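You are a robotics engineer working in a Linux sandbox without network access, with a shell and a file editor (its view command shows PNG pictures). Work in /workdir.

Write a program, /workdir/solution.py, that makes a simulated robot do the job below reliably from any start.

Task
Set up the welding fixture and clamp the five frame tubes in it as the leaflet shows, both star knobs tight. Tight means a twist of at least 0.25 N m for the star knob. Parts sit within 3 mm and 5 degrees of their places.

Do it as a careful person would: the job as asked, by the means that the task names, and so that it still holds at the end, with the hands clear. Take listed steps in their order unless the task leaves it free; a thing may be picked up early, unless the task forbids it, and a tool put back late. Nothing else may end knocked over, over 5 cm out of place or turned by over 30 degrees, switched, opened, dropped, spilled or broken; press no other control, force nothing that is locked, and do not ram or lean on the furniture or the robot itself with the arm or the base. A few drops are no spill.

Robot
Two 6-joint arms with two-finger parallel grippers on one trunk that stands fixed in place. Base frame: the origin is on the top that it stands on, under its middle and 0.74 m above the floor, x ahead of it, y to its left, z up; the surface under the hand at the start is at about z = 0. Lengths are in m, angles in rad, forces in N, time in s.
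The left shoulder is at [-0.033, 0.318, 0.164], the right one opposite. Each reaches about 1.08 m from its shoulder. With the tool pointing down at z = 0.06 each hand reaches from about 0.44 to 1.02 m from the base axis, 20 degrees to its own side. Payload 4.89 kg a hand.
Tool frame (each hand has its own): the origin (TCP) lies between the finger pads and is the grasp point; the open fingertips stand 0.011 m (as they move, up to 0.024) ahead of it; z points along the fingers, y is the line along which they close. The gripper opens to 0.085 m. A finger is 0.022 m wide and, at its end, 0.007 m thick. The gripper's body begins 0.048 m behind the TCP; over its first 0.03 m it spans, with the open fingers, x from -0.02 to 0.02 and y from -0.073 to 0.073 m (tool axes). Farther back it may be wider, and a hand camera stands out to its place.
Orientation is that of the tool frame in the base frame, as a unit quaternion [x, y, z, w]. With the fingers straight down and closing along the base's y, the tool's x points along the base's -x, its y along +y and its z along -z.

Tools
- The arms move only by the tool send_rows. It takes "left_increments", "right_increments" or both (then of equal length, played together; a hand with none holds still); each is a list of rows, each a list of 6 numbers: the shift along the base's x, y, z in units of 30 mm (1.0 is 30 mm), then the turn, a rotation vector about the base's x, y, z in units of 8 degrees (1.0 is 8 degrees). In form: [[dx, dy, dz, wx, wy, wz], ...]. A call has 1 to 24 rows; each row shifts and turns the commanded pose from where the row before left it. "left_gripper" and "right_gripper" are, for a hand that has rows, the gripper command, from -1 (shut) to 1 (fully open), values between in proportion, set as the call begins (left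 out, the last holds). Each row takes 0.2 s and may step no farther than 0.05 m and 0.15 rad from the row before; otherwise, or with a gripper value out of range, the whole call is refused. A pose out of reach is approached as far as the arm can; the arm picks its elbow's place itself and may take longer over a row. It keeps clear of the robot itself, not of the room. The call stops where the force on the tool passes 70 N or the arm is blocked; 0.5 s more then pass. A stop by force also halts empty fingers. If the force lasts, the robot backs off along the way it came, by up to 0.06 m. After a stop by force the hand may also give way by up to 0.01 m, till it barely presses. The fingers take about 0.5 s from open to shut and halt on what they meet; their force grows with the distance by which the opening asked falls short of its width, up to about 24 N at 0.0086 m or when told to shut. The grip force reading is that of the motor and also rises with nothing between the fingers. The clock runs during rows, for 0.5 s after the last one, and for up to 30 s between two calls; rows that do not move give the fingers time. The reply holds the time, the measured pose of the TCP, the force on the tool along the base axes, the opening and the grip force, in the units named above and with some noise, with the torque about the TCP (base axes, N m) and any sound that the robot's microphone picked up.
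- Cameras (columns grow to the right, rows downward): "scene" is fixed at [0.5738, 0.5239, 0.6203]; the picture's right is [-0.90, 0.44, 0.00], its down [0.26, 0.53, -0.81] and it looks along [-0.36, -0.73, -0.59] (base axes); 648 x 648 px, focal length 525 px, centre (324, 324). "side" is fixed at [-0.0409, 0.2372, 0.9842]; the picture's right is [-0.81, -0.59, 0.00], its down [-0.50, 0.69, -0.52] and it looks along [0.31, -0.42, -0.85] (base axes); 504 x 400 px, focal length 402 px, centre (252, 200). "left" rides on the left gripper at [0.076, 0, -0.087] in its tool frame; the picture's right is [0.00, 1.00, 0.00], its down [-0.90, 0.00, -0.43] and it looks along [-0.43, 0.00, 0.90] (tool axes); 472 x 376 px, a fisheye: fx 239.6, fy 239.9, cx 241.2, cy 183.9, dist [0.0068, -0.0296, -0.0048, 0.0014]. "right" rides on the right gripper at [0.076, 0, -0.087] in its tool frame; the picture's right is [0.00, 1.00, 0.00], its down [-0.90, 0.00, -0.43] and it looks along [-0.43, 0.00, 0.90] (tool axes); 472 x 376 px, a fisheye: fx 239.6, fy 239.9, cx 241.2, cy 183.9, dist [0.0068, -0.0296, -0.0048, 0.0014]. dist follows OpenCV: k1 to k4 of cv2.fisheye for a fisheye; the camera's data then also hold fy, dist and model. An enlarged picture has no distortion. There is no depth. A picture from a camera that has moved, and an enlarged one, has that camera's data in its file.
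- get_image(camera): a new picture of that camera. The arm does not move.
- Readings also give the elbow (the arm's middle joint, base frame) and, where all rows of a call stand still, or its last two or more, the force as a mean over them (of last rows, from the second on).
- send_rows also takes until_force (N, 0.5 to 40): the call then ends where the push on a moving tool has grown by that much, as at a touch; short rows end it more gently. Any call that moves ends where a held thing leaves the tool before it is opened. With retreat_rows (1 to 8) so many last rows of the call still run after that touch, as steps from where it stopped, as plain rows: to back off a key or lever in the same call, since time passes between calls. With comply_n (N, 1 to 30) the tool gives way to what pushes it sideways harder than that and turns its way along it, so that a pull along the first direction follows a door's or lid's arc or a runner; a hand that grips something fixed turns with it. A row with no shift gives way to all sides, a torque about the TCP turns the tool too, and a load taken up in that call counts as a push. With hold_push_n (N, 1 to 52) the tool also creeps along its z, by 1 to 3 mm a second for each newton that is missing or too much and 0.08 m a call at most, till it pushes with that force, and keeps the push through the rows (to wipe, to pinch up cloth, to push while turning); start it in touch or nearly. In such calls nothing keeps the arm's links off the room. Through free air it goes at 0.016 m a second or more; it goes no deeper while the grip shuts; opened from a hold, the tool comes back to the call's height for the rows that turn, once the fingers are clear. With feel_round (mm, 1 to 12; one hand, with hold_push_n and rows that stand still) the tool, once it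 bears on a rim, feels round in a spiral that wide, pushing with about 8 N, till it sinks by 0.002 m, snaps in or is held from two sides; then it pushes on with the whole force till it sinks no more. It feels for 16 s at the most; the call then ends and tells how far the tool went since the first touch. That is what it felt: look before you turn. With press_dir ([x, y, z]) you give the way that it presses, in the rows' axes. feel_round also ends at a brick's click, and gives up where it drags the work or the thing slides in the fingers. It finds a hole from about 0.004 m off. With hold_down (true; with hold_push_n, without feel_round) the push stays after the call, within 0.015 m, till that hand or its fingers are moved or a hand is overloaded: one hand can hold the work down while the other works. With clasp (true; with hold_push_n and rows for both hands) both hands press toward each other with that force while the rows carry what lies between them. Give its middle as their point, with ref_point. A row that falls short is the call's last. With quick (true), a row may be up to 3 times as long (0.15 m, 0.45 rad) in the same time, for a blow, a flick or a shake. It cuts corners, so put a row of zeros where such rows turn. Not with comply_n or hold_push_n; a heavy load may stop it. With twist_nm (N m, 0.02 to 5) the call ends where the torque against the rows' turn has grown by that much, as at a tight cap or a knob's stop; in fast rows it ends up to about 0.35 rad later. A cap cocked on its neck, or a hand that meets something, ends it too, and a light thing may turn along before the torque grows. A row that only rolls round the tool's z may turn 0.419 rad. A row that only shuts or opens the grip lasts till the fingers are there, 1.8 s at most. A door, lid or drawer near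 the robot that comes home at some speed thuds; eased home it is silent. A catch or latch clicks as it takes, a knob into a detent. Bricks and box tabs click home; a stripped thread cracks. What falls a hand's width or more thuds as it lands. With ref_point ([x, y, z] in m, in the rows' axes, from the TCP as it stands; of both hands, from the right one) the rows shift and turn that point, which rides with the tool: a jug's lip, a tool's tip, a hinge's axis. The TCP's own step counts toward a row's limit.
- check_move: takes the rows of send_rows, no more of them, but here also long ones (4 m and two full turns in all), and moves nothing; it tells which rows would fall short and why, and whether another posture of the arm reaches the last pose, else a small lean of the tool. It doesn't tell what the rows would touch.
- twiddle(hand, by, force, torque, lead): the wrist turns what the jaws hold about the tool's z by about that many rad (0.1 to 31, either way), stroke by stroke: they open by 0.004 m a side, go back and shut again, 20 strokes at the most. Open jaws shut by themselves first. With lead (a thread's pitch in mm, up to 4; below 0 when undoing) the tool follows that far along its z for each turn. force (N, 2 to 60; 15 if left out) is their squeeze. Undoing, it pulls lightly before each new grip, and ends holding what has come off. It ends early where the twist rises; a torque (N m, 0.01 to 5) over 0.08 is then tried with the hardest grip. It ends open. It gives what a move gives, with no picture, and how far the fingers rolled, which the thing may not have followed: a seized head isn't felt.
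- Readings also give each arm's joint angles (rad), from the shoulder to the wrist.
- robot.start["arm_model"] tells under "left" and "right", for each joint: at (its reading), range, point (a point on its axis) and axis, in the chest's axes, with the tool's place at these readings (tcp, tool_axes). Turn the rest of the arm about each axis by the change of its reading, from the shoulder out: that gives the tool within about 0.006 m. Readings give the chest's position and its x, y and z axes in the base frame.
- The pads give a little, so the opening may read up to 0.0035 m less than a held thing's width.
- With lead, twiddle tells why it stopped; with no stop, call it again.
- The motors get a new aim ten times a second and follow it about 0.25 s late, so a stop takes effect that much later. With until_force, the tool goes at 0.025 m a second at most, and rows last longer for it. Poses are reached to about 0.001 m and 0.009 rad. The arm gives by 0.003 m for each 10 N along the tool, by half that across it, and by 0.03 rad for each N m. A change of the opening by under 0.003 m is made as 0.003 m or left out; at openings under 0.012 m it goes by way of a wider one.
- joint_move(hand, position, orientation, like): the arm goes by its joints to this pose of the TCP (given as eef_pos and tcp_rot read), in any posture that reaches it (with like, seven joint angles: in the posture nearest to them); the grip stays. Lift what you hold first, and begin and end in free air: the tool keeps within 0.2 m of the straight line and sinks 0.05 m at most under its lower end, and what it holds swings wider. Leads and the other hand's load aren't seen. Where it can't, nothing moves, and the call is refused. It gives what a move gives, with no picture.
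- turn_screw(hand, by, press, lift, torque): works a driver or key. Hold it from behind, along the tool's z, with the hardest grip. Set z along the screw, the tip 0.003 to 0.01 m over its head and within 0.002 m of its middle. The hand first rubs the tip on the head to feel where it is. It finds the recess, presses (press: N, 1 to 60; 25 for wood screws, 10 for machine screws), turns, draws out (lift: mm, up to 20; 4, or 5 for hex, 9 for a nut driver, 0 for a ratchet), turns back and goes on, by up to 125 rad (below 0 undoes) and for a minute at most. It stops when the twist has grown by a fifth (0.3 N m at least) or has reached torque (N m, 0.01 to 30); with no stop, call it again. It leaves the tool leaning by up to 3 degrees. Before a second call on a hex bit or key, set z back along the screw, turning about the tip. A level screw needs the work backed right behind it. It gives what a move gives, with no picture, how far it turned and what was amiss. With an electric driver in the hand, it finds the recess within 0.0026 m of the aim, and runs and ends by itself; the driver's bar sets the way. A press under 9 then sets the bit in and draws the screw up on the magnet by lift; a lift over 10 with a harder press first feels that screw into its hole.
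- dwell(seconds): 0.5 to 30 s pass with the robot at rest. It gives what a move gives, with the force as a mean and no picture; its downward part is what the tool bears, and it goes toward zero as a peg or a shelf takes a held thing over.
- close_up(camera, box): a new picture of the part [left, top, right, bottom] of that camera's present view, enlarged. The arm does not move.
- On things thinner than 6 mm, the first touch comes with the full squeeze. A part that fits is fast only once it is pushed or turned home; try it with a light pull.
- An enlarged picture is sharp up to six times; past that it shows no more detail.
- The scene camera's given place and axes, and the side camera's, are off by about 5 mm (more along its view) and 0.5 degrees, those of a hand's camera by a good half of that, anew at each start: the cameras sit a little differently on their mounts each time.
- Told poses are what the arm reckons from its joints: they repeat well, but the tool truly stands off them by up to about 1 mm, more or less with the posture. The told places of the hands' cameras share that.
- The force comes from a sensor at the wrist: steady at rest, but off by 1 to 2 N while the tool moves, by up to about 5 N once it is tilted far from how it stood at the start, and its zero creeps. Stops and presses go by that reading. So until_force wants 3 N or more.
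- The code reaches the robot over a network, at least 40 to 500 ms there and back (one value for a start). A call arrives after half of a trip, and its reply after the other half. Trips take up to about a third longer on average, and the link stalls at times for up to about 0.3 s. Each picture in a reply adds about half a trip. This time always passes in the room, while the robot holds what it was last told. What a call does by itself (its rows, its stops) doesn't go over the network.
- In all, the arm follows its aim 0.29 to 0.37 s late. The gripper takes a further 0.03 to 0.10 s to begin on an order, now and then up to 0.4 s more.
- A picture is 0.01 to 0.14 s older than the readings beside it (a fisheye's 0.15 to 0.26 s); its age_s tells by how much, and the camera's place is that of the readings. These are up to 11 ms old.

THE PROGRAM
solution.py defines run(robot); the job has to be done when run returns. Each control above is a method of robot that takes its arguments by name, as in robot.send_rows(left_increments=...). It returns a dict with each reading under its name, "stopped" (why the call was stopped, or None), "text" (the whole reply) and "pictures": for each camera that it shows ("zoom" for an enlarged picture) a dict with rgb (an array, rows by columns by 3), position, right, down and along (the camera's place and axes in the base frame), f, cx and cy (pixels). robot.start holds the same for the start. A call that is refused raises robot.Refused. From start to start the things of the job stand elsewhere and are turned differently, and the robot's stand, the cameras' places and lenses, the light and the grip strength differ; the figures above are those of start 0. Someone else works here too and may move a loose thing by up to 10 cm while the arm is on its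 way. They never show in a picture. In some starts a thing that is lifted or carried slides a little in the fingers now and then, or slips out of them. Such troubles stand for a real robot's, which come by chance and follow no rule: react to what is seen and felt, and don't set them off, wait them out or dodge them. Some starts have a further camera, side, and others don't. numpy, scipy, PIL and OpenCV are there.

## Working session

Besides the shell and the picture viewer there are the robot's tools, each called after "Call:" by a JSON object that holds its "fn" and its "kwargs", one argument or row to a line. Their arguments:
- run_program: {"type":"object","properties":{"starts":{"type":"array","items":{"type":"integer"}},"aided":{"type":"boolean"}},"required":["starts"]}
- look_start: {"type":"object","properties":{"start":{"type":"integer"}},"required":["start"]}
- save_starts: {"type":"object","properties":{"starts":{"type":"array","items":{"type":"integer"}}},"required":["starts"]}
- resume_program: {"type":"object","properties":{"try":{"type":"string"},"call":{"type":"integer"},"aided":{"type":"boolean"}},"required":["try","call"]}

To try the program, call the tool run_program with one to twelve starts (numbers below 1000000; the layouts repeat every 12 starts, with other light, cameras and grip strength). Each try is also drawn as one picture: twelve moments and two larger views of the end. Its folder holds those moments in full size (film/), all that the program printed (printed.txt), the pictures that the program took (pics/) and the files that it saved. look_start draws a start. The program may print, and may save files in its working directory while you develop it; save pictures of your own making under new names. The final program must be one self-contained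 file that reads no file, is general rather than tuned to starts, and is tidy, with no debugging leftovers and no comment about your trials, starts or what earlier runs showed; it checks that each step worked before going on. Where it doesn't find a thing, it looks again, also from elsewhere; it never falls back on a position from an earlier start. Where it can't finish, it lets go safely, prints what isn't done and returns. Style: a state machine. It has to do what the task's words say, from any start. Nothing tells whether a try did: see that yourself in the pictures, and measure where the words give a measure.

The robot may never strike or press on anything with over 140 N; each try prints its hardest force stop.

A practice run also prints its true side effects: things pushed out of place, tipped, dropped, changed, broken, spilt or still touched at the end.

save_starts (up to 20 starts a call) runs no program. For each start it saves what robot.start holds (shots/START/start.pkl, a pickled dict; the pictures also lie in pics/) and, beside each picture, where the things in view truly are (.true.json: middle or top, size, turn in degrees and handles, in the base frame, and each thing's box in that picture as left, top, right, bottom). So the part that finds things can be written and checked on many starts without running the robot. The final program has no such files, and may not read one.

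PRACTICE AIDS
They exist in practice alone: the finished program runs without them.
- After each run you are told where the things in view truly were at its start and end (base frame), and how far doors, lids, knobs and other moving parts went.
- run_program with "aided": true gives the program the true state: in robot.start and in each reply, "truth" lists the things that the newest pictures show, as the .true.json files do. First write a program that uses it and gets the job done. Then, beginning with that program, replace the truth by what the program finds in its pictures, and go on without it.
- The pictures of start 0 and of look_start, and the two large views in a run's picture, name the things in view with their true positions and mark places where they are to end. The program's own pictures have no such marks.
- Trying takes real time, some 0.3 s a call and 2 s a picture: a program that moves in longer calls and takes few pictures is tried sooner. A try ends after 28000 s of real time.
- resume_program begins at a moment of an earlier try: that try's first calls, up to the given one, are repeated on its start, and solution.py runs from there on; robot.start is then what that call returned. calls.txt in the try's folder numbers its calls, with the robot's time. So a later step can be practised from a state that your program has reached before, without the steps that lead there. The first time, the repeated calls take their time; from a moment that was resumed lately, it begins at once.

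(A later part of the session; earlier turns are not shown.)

View /workdir/v/fits.png

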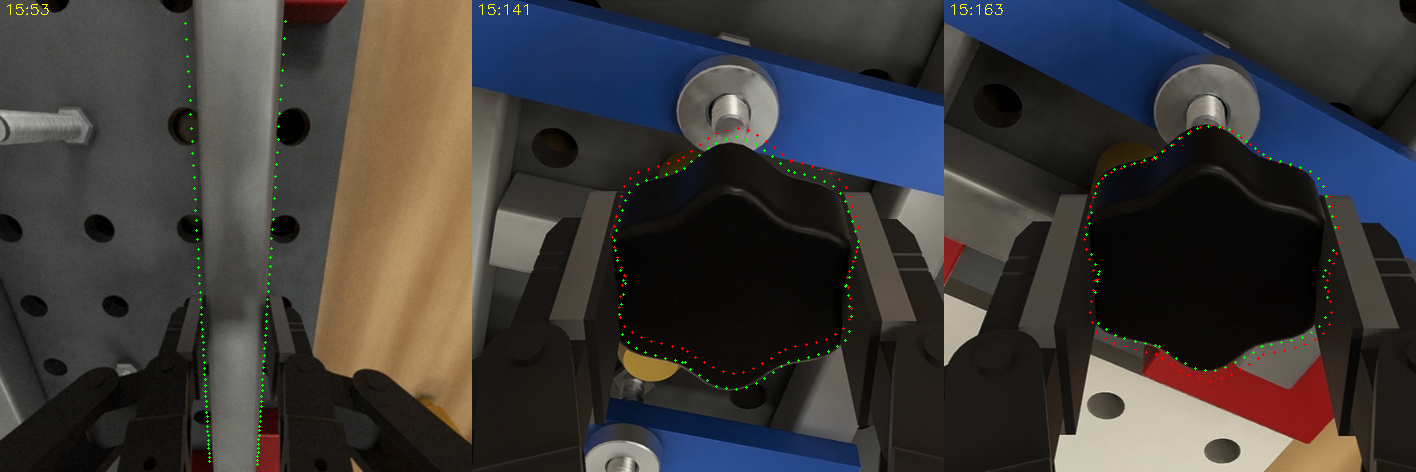

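```bash
cd /workdir && cat build.sh && wc -l src/* dev/*.py && cat src/10_head.py src/20_things.py
```

```text
#!/bin/sh
# usage: build.sh [dev add-ons...]
cd /workdir
cat src/*.py "$@" > solution.py
python -c "import ast;ast.parse(open('solution.py').read())" && wc -l solution.py
   204 src/10_head.py
   254 src/20_things.py
   331 src/30_arm.py
   260 src/40_sight.py
   262 src/50_parts.py
   134 src/60_workplace.py
   216 src/70_plans.py
   116 src/80_seating.py
   376 src/90_job.py
    31 dev/base0.py
    54 dev/base1.py
    14 dev/brief.py
    56 dev/cal1.py
    10 dev/cam.py
     8 dev/edit.py
    17 dev/knobshape.py
    52 dev/lib.py
    21 dev/meas.py
    11 dev/mont.py
     1 dev/opt.py
    20 dev/probe_run.py
    11 dev/showfits.py
     9 dev/showlog.py
    38 dev/survey_run.py
    21 dev/t_find.py
    21 dev/t_held.py
    43 dev/t_plan.py
    21 dev/t_why.py
    15 dev/test_kin.py
    85 dev/trace.py
  2712 total
"""Set up the welding fixture as its leaflet shows and tighten both star knobs.

The hand cameras find the plate and the parts, a small planner picks grips and
collision-free paths, and every part is seated by touch and checked by sight.
The job itself is the state machine `Job` at the end of this file.
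"""
import heapq
import itertools
from contextlib import contextmanager, suppress
from dataclasses import dataclass, field, replace
from functools import cache, cached_property

import cv2
import numpy as np
from scipy import ndimage, optimize, special
from scipy.spatial.transform import Rotation

X, Y, Z = np.eye(3)
HANDS = ("right", "left")


class Trouble(Exception):
    """A step did not work; the state machine decides what follows."""


# ------------------------------------------------------------------ frames


def frame(position=(0, 0, 0), rotation=None):
    """A 4 x 4 pose."""
    pose = np.eye(4)
    pose[:3, 3] = position
    if rotation is not None:
        pose[:3, :3] = rotation
    return pose


def turn(vector, position=(0, 0, 0)):
    """The pose at a position that is turned by a rotation vector."""
    return frame(position, Rotation.from_rotvec(vector).as_matrix())


def turn_about(point, vector):
    """The motion that turns by a rotation vector about a point."""
    return turn(vector, point) @ frame(-np.asarray(point))


def shifted(pose, offset):
    """A pose, or a stack of poses, moved in the base frame."""
    result = np.array(pose)
    result[..., :3, 3] += offset
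    return result


def inverse(pose):
    return frame(-pose[:3, 3] @ pose[:3, :3], pose[:3, :3].T)


def apply(pose, points):
    return np.asarray(points) @ pose[:3, :3].T + pose[:3, 3]


def unit(vector):
    return vector / np.maximum(np.linalg.norm(vector, axis=-1, keepdims=True), 1e-12)


def length(vector):
    return np.linalg.norm(vector, axis=-1)


def angle(a, b):
    return np.arccos(np.clip(np.sum(unit(a) * unit(b), axis=-1), -1, 1))


def nearest_axis(direction):
    k = np.argmax(np.abs(direction))
    return np.eye(3)[k] * np.sign(direction[k])


def difference(start, end):
    """The shift and the rotation vector, in base axes, from one pose to another."""
    rotation = Rotation.from_matrix(end[:3, :3] @ start[:3, :3].T)
    return end[:3, 3] - start[:3, 3], rotation.as_rotvec()


def between(start, end, share):
    shift, vector = difference(start, end)
    return shifted(turn_about(start[:3, 3], share * vector) @ start, share * shift)


def swing(a, b):
    """The shortest rotation vector that takes direction a to direction b."""
    return unit(np.cross(a, b)) * angle(a, b)


# ------------------------------------------------------------------ solids


@dataclass
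class Prism:
    """A box along its own z with rounded side edges; a cylinder if fully rounded."""

    pose: np.ndarray
    half: tuple
    radius: float = 0.0
    bevel: tuple = (0.0, 0.0)
    colour: str = ""

    def moved(self, pose):
        return replace(self, pose=pose @ self.pose)

    def ring(self, z, inset=0.0):
        a, b = self.half[0] - self.radius, self.half[1] - self.radius
        steps = 1 if self.radius == 0 else 3 if a > 0 else 7
        points = []
        for k, (sx, sy) in enumerate(((1, 1), (-1, 1), (-1, -1), (1, -1))):
            for t in (k + np.linspace(0, 1, steps)) * np.pi / 2:
                r = self.radius - inset
                points.append((sx * a + r * np.cos(t), sy * b + r * np.sin(t), z))
        return apply(self.pose, points)

    def corners(self):
        h, (low, high) = self.half[2], self.bevel
        rings = [self.ring(-h, low), self.ring(h, high)]
        rings += [self.ring(z) for z, cut in ((low - h, low), (h - high, high)) if cut]
        return np.vstack(rings)


def box(xs, ys, zs, rounding=0.0):
    low, high = np.array([xs, ys, zs]).T
    return Prism(frame((low + high) / 2), tuple((high - low) / 2), rounding, (0.6 * rounding,) * 2)


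def painted(colour, prisms):
    return [replace(prism, colour=colour) for prism in prisms]


def cylinder(x, y, radius, zs, bevel=(0.0, 0.0)):
    return Prism(frame((x, y, np.mean(zs))), (radius, radius, np.ptp(zs) / 2), radius, bevel)


def rod(a, b, radius):
    """The cylinder that encloses a capsule."""
    a, b = np.asarray(a, float), np.asarray(b, float)
    pose = turn(swing(Z, b - a), (a + b) / 2)
    return Prism(pose, (radius, radius, length(b - a) / 2 + radius), radius)


class Solids:
    """A set of prisms, for distances and lines of sight."""

    def __init__(self, prisms):
        self.prisms = list(prisms)
        poses = np.array([p.pose for p in self.prisms]).reshape(-1, 4, 4)
        self.axes, self.middle = poses[:, :3, :3], poses[:, :3, 3]
        self.half = np.array([p.half for p in self.prisms]).reshape(-1, 3)
        self.radius = np.array([p.radius for p in self.prisms])

    def of_colour(self, colour):
        return Solids(p for p in self.prisms if p.colour == colour)

    def distance(self, points, within=0.1):
        """Signed distance of each point from the nearest solid, up to a limit."""
        flat = np.reshape(points, (-1, 3))
        nearest = np.full(len(flat), within)
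        extent = np.einsum("kij,kj->ki", np.abs(self.axes), self.half) + within
        low, high = self.middle - extent, self.middle + extent
        for k in np.flatnonzero(np.all((low < flat.max(0, initial=-9)) & (high > flat.min(0, initial=9)), axis=1)):
            near = np.flatnonzero(np.all((flat > low[k]) & (flat < high[k]), axis=1))
            d = np.abs((flat[near] - self.middle[k]) @ self.axes[k]) - self.half[k]
            a, b, along = d[:, 0] + self.radius[k], d[:, 1] + self.radius[k], d[:, 2]
            across = _corner_distance(a, b) - self.radius[k]
            nearest[near] = np.minimum(nearest[near], _corner_distance(across, along))
        return nearest.reshape(np.shape(points)[:-1])

    def first_hit(self, origin, directions):
        """How far each ray goes before it meets a solid."""
        nearest = np.full(len(directions), np.inf)
        for axes, middle, half, radius in zip(self.axes, self.middle, self.half, self.radius):
            start, way = (origin - middle) @ axes, directions @ axes + 1e-12
            a, b = (-half - start) / way, (half - start) / way
            enter, leave = np.minimum(a, b).max(1), np.maximum(a, b).min(1)
            if radius == half[0]:
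                speed = np.sum(way[:, :2] ** 2, axis=1)
                closest = -way[:, :2] @ start[:2] / speed
                chord = np.sqrt(np.maximum(closest ** 2 + (radius ** 2 - start[:2] @ start[:2]) / speed, 0))
                enter, leave = np.maximum(enter, closest - chord), np.minimum(leave, closest + chord)
            nearest = np.where((enter < leave) & (enter > 0), np.minimum(nearest, enter), nearest)
        return nearest


def _corner_distance(a, b):
    return np.hypot(np.maximum(a, 0), np.maximum(b, 0)) + np.minimum(np.maximum(a, b), 0)


def first_ball_hit(origin, directions, balls):
    """How far each ray goes before it meets one of the balls (x, y, z, radius)."""
    offset = balls[:, :3] - origin
    along = directions @ offset.T
    inside = balls[:, 3] ** 2 - (np.sum(offset ** 2, axis=1) - along ** 2)
    depth = along - np.sqrt(np.maximum(inside, 0))
    return np.where((inside > 0) & (depth > 0), depth, np.inf).min(1)


# ------------------------------------------------------------------ the parts


@dataclass(eq=False)
class Kind:
    """A kind of part, in its own frame."""

    name: str
    count: int
    colour: str
    body: list                  # the prisms that show the colour
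    grips: list                 # (point, closing axis, width, cost)
    depths: tuple               # where the fingertips may end from a grip point (ahead, aside), best first
    rests: list                 # turns in which it can lie on the bench, the handiest first
    alike: list                 # turns that leave it as it was
    period: float               # its shape repeats with this angle when seen from above
    pegs: list = field(default_factory=list)
    bore: float = 0.0
    entry: float = 0.0          # how far it goes into its holes or down its stud
    usual: int = 1              # so many of its rests are common

    def __post_init__(self):
        self.body = painted(self.colour, self.body)
        self.hulls = [p.corners() for p in self.body]
        self.corners = np.vstack(self.hulls + [p.corners() for p in self.pegs])
        shown = np.vstack(self.hulls)
        self.middle = (shown.min(0) + shown.max(0)) / 2
        self.size = length(self.corners - self.middle).max()
        self.skin, self.bulk = self._points(0.022), self._points(0.006)
        self.rests = [shifted(rest, -Z * apply(rest, self.corners)[:, 2].min()) for rest in self.rests]
        # (point, normal, whether it shows the colour): these tell top from bottom
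        self.marks = [(np.r_[peg.pose[:2, 3], z], normal, normal[2] > 0) for peg in self.pegs
                      for z, normal in ((self.corners[:, 2].min(), -Z), (shown[:, 2].max(), Z))]

    def _points(self, spacing):
        """Points spread over the surface."""
        points = []
        for prism in self.body + self.pegs:
            axes = [np.linspace(-h, h, 2 + int(2 * h / spacing)) for h in prism.half]
            grid = np.array(list(itertools.product(*axes)))
            grid = grid[np.any(np.abs(grid) == prism.half, axis=1)]
            if prism.radius == prism.half[0]:
                grid[:, :2] = unit(grid[:, :2]) * np.abs(grid[:, :2]).max(1, keepdims=True)
            points.append(apply(prism.pose, grid))
        return np.vstack(points)

    def balls(self, pose):
        """The surface as balls for the collision check."""
        return np.c_[apply(pose, self.skin), np.zeros(len(self.skin))]

    def coloured(self, up):
        """The corners of the convex pieces that show the colour. Glossy parts show it only on top."""
        if self.colour not in ("steel", "black"):
            return self.hulls
        heights = [hull @ nearest_axis(up) for hull in self.hulls]
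        tops = [hull[h > h.max() - 0.0022] for hull, h in zip(self.hulls, heights)]
        return tops if min(map(len, tops)) >= 4 and np.abs(up).max() > 0.85 else self.hulls

    def resting(self, rest, yaw, x, y, floor):
        """Its pose with the middle over (x, y), lying on a floor of that height."""
        pose = turn(yaw * Z) @ rest
        middle = apply(pose, self.middle)
        return shifted(pose, (x - middle[0], y - middle[1], floor))


class Lobes(Prism):
    """Two opposite lobes of a knob's star."""

    def ring(self, z, inset=0.0):
        t = np.radians(np.linspace((-30, 150), (30, 210), 9)).T.ravel()
        r = 0.0225 + 0.002 * np.cos(6 * t) - inset
        return apply(self.pose, np.c_[r * np.cos(t), r * np.sin(t), np.full(len(t), z)])


def _spins(count):
    return [turn(Z * 2 * np.pi * k / count) for k in range(count)]


def _either_way_up(count):
    return [flip @ spin for flip in (UPRIGHT, FLIP) for spin in _spins(count)]


def _spokes(count):
    return [np.array([np.cos(t), np.sin(t), 0]) for t in np.arange(count) * np.pi / count]


def _tube(name, count, size, stations):
    grips = [(s * Z, axis, 0.025, 220 * size * abs(s)) for s in stations for axis in (X, Y)]
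    return Kind(name, count, "steel", [Prism(np.eye(4), (0.0125, 0.0125, size / 2), 0.003)],
                grips, DEEP, [ON_SIDE], _either_way_up(4), np.pi)


UPRIGHT, ON_SIDE, FLIP = np.eye(4), turn(X * np.pi / 2), turn(X * np.pi)
DEEP = ((0.007, 0), (0.004, 0), (0, 0))
DEAREST = 9.0                   # a transfer that costs more goes by way of the bench
SHALLOW = ((0.0026, 0), (0.001, 0.006), (0.001, -0.006), (-0.0003, 0.0075), (-0.0003, -0.0075))

BLOCK = Kind(
    "corner block", 4, "red",
    [box((-0.012, 0.062), (-0.012, 0.012), (0, 0.022), 0.002),
     box((-0.012, 0.012), (-0.012, 0.062), (0, 0.022), 0.002)],
    [(s * along + 0.011 * Z, across, 0.024, 40 * abs(s - 0.03))
     for along, across in ((X, Y), (Y, X)) for s in (0.03, 0.036, 0.043, 0.05)]
    + [(0.036 * along + 0.011 * Z, unit(across - slope * Z), 0.024 + 0.014 * slope, DEAREST + 5 * slope)
       for along, across in ((X, Y), (Y, X)) for slope in (0.12, 0.24)],
    DEEP, [turn(np.radians(16.7) * unit(X - Y)), ON_SIDE, turn(-Y * np.pi / 2), FLIP], [UPRIGHT], 2 * np.pi,
    pegs=[cylinder(x, y, 0.0078, (-0.014, 0), (0.002, 0)) for x, y in ((0.05, 0), (0, 0.05))], entry=0.014)
LONG_TUBE = _tube("long tube", 2, 0.325, (0, -0.02, 0.02, -0.04, 0.04))
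SHORT_TUBE = _tube("short tube", 3, 0.124, (0, -0.015, 0.015, -0.033, 0.033))
PIN = Kind(
    "stop pin", 4, "brass",
    [cylinder(0, 0, 0.012, (0, 0.038), (0, 0.002)), cylinder(0, 0, 0.0078, (-0.014, 0), (0.002, 0))],
    [(z * Z, axis, 0.024, cost) for z, cost in ((0.02, 0), (0.029, 0.3)) for axis in _spokes(12)]
    + [(0.012 * Z, Z, 0.052, 2)],
    ((0.007, 0), (0.003, 0)), [UPRIGHT, ON_SIDE, FLIP], _spins(24), 0.0, entry=0.014, usual=2)
BAR = Kind(
    "clamp bar", 2, "blue", [box((-0.09, 0.09), (-0.014, 0.014), (-0.005, 0.005), 0.0015)],
    [(s * X, Y, 0.028, 25 * abs(s) + 2000 * s ** 2 * (abs(s) > 0.03)) for s in np.arange(-4, 5) * 0.015]
    + [(0.02 * side * X, Z, 0.01, DEAREST) for side in (1, -1)],
    SHALLOW, [UPRIGHT, turn(X * np.radians(66)), ON_SIDE], _either_way_up(2), np.pi, bore=0.006, entry=0.027)
WASHER = Kind(
    "thick washer", 2, "steel", [cylinder(0, 0, 0.014, (-0.004, 0.004))],
    [(np.zeros(3), axis, 0.028, 0) for axis in _spokes(12)],
    SHALLOW, [UPRIGHT, ON_SIDE], _either_way_up(24), 0.0, bore=0.0065, entry=0.017)
KNOB = Kind(
    "star knob", 2, "black",
    [Lobes(spin @ frame(0.022 * Z), (0.0245, 0.0103, 0.008), 0.0103, (0.002, 0.002)) for spin in _spins(6)[:3]],
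    [(0.022 * Z, axis, 0.044, 0) for axis in _spokes(6)[1::2]] + [(0.022 * Z, axis, 0.049, 2) for axis in _spokes(3)],
    DEEP, [UPRIGHT, turn(X * np.radians(56)), ON_SIDE, FLIP], _spins(24), np.pi / 3,
    pegs=[cylinder(0, 0, 0.011, (0, 0.014))], entry=0.009)
KINDS = (BLOCK, LONG_TUBE, SHORT_TUBE, PIN, BAR, WASHER, KNOB)
TUBES = (LONG_TUBE, SHORT_TUBE)
PLUGS = (BLOCK, PIN)            # these may stand in holes


@dataclass(eq=False)
class Part:
    kind: Kind
    pose: np.ndarray
    score: float = 0.0
    place: object = None        # where it has been built in

    @property
    def middle(self):
        return apply(self.pose, self.kind.middle)

    def prisms(self):
        return [p.moved(self.pose) for p in self.kind.body + self.kind.pegs]


# ------------------------------------------------------------------ the fixture
# The plate's frame lies in the middle of its top, x across it toward the leaflet.

PLATE_TOP = 0.040
HOLE_RADIUS = 0.008
STUDS = (-0.075, 0.075)
STUD_TOP = 0.052
THREAD_PITCH = 0.0015
HOLES = np.array([(0.05 * i, 0.05 * j + 0.025, 0) for i in range(-2, 3) for j in range(-4, 4)
                  if i or j not in (-2, 1)])
BETWEEN_HOLES = np.array([(0.05 * i + 0.025, 0.05 * j, 0) for i in range(-2, 2) for j in range(-3, 4)])
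PLATE = ((-0.125, 0.125), (-0.2, 0.2))
BENCH = ((-0.455, 0.340), (-0.600, 0.660))
RACK = ((-0.135, 0.125), (0.228, 0.442))
RACK_TOP = 0.018


@dataclass(eq=False)
class Place:
    """Where a part belongs, in the plate's frame."""

    step: int
    kind: Kind
    pose: np.ndarray
    label: str
    part: Part = None
    done: bool = False


def leaflet_places():
    """The places in the order of the leaflet's steps."""
    along_x, along_y = turn(Y * np.pi / 2), turn(X * np.pi / 2)
    corners = ((1, -1, 1), (1, 1, 2), (-1, -1, 0), (-1, 1, 3))
    steps = [
        (2, BLOCK, [turn(Z * quarter * np.pi / 2, (0.1 * i, 0.175 * j, 0)) for i, j, quarter in corners]),
        (3, LONG_TUBE, [shifted(along_y, (x, 0, 0.0125)) for x in (0.075, -0.075)]),
        (4, SHORT_TUBE, [shifted(along_x, (0, y, 0.0125)) for y in (-0.15, 0.15)]),
        (5, PIN, [frame((0, y, 0)) for y in (-0.125, -0.025, 0.025, 0.125)]),
        (6, SHORT_TUBE, [shifted(along_x, (0, 0, 0.0125))]),
        (7, BAR, [frame((0, y, 0.030)) for y in STUDS]),
        (8, WASHER, [frame((0, y, 0.039)) for y in STUDS]),
        (9, KNOB, [frame((0, y, 0.043)) for y in STUDS]),
    ]
    return [Place(step, kind, pose, f"step {step}, {kind.name} {n} of {len(poses)}")
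            for step, kind, poses in steps for n, pose in enumerate(poses, 1)]


def over(area, plate, xy):
    """Which of the spots (x, y) lie over an area of the plate's frame."""
    local = (np.asarray(xy)[..., :2] - plate[:2, 3]) @ plate[:2, :2]
    low, high = np.transpose(area)
    return np.all((local > low) & (local < high), axis=-1)


def ground(plate, xy):
    """The height of the bench, the rack or the plate at spots (x, y)."""
    return plate[2, 3] - PLATE_TOP + PLATE_TOP * over(PLATE, plate, xy) + RACK_TOP * over(RACK, plate, xy)


def _board(ys, foot, top):
    """A leaflet that leans from its foot (x, z) to its top (x, z), with the stand behind it."""
    (x0, z0), (x1, z1) = foot, top
    lean = turn(Y * np.arctan2(x1 - x0, z1 - z0), (x0, 0, z0))
    return box((0, 0.02), ys, (0, np.hypot(x1 - x0, z1 - z0))).moved(lean)


def fixture(plate):
    """The plate with its lugs and studs, and the parts rack."""
    low = -PLATE_TOP
    prisms = [box(*PLATE, (low, 0)),
              box((-0.02, 0.02), (-0.22, 0.22), (low, low + 0.008))]
    prisms += painted("steel", [box(*RACK, (low, low + RACK_TOP))] + [
        cylinder(0, y, radius, (0, top)) for y in STUDS for radius, top in ((0.005, STUD_TOP), (0.009, 0.005))])
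    return [p.moved(plate) for p in prisms]


def surroundings(plate):
    """What stands round the fixture and has to be left alone."""
    low = -PLATE_TOP
    plinth = box((0.138, 0.35), (-0.225, 0.225), (low, low + 0.052))
    prisms = [replace(plinth, colour="blue"),
              _board((-0.198, 0.198), (0.146, 0.012), (0.32, 0.31)),          # leaflet
              box((0.2, 0.33), (-0.14, 0.14), (0, 0.2)),
              box((0.342, 0.6), (-2, 2), (low, 2)),                         # walls
              box((-1, 0.6), (1.33, 2), (low, 2)),
              box((-1.8, -0.55), (0.8, 1.4), (low, 0.2)),                   # cabinet
              box((-0.172, 0.008), (0.523, 0.675), (low, low + 0.035)),     # tray
              box((-0.17, 0.02), (0.68, 1.1), (low, low + 0.14)),           # next jobs
              _board((0.595, 1.0), (0.12, low), (0.29, 0.26)),
              box((0.18, 0.3), (0.595, 1.0), (low, 0.08)),
              box((-0.16, 0.05), (-1.3, -0.755), (low, low + 0.08)),
              _board((-1.3, -0.74), (0.08, low), (0.27, 0.25))]
    return [p.moved(plate) for p in prisms]


def mast():
    """The camera mast in the middle of the robot's stand."""
    return [cylinder(0, 0, 0.047, (0, 0.075)), box((-0.09, 0.05), (-0.05, 0.05), (0.06, 0.12)),
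            rod((0, 0, 0.12), (-0.15, 0, 0.9), 0.025)]


UNSEEN_BENCH = [box((0.32, 1), (-2, 2), (0, 0.24)), box((0.7, 1), (-2, 2), (0, 2)), box((-1, 1), (0.72, 2), (0, 2))]
```

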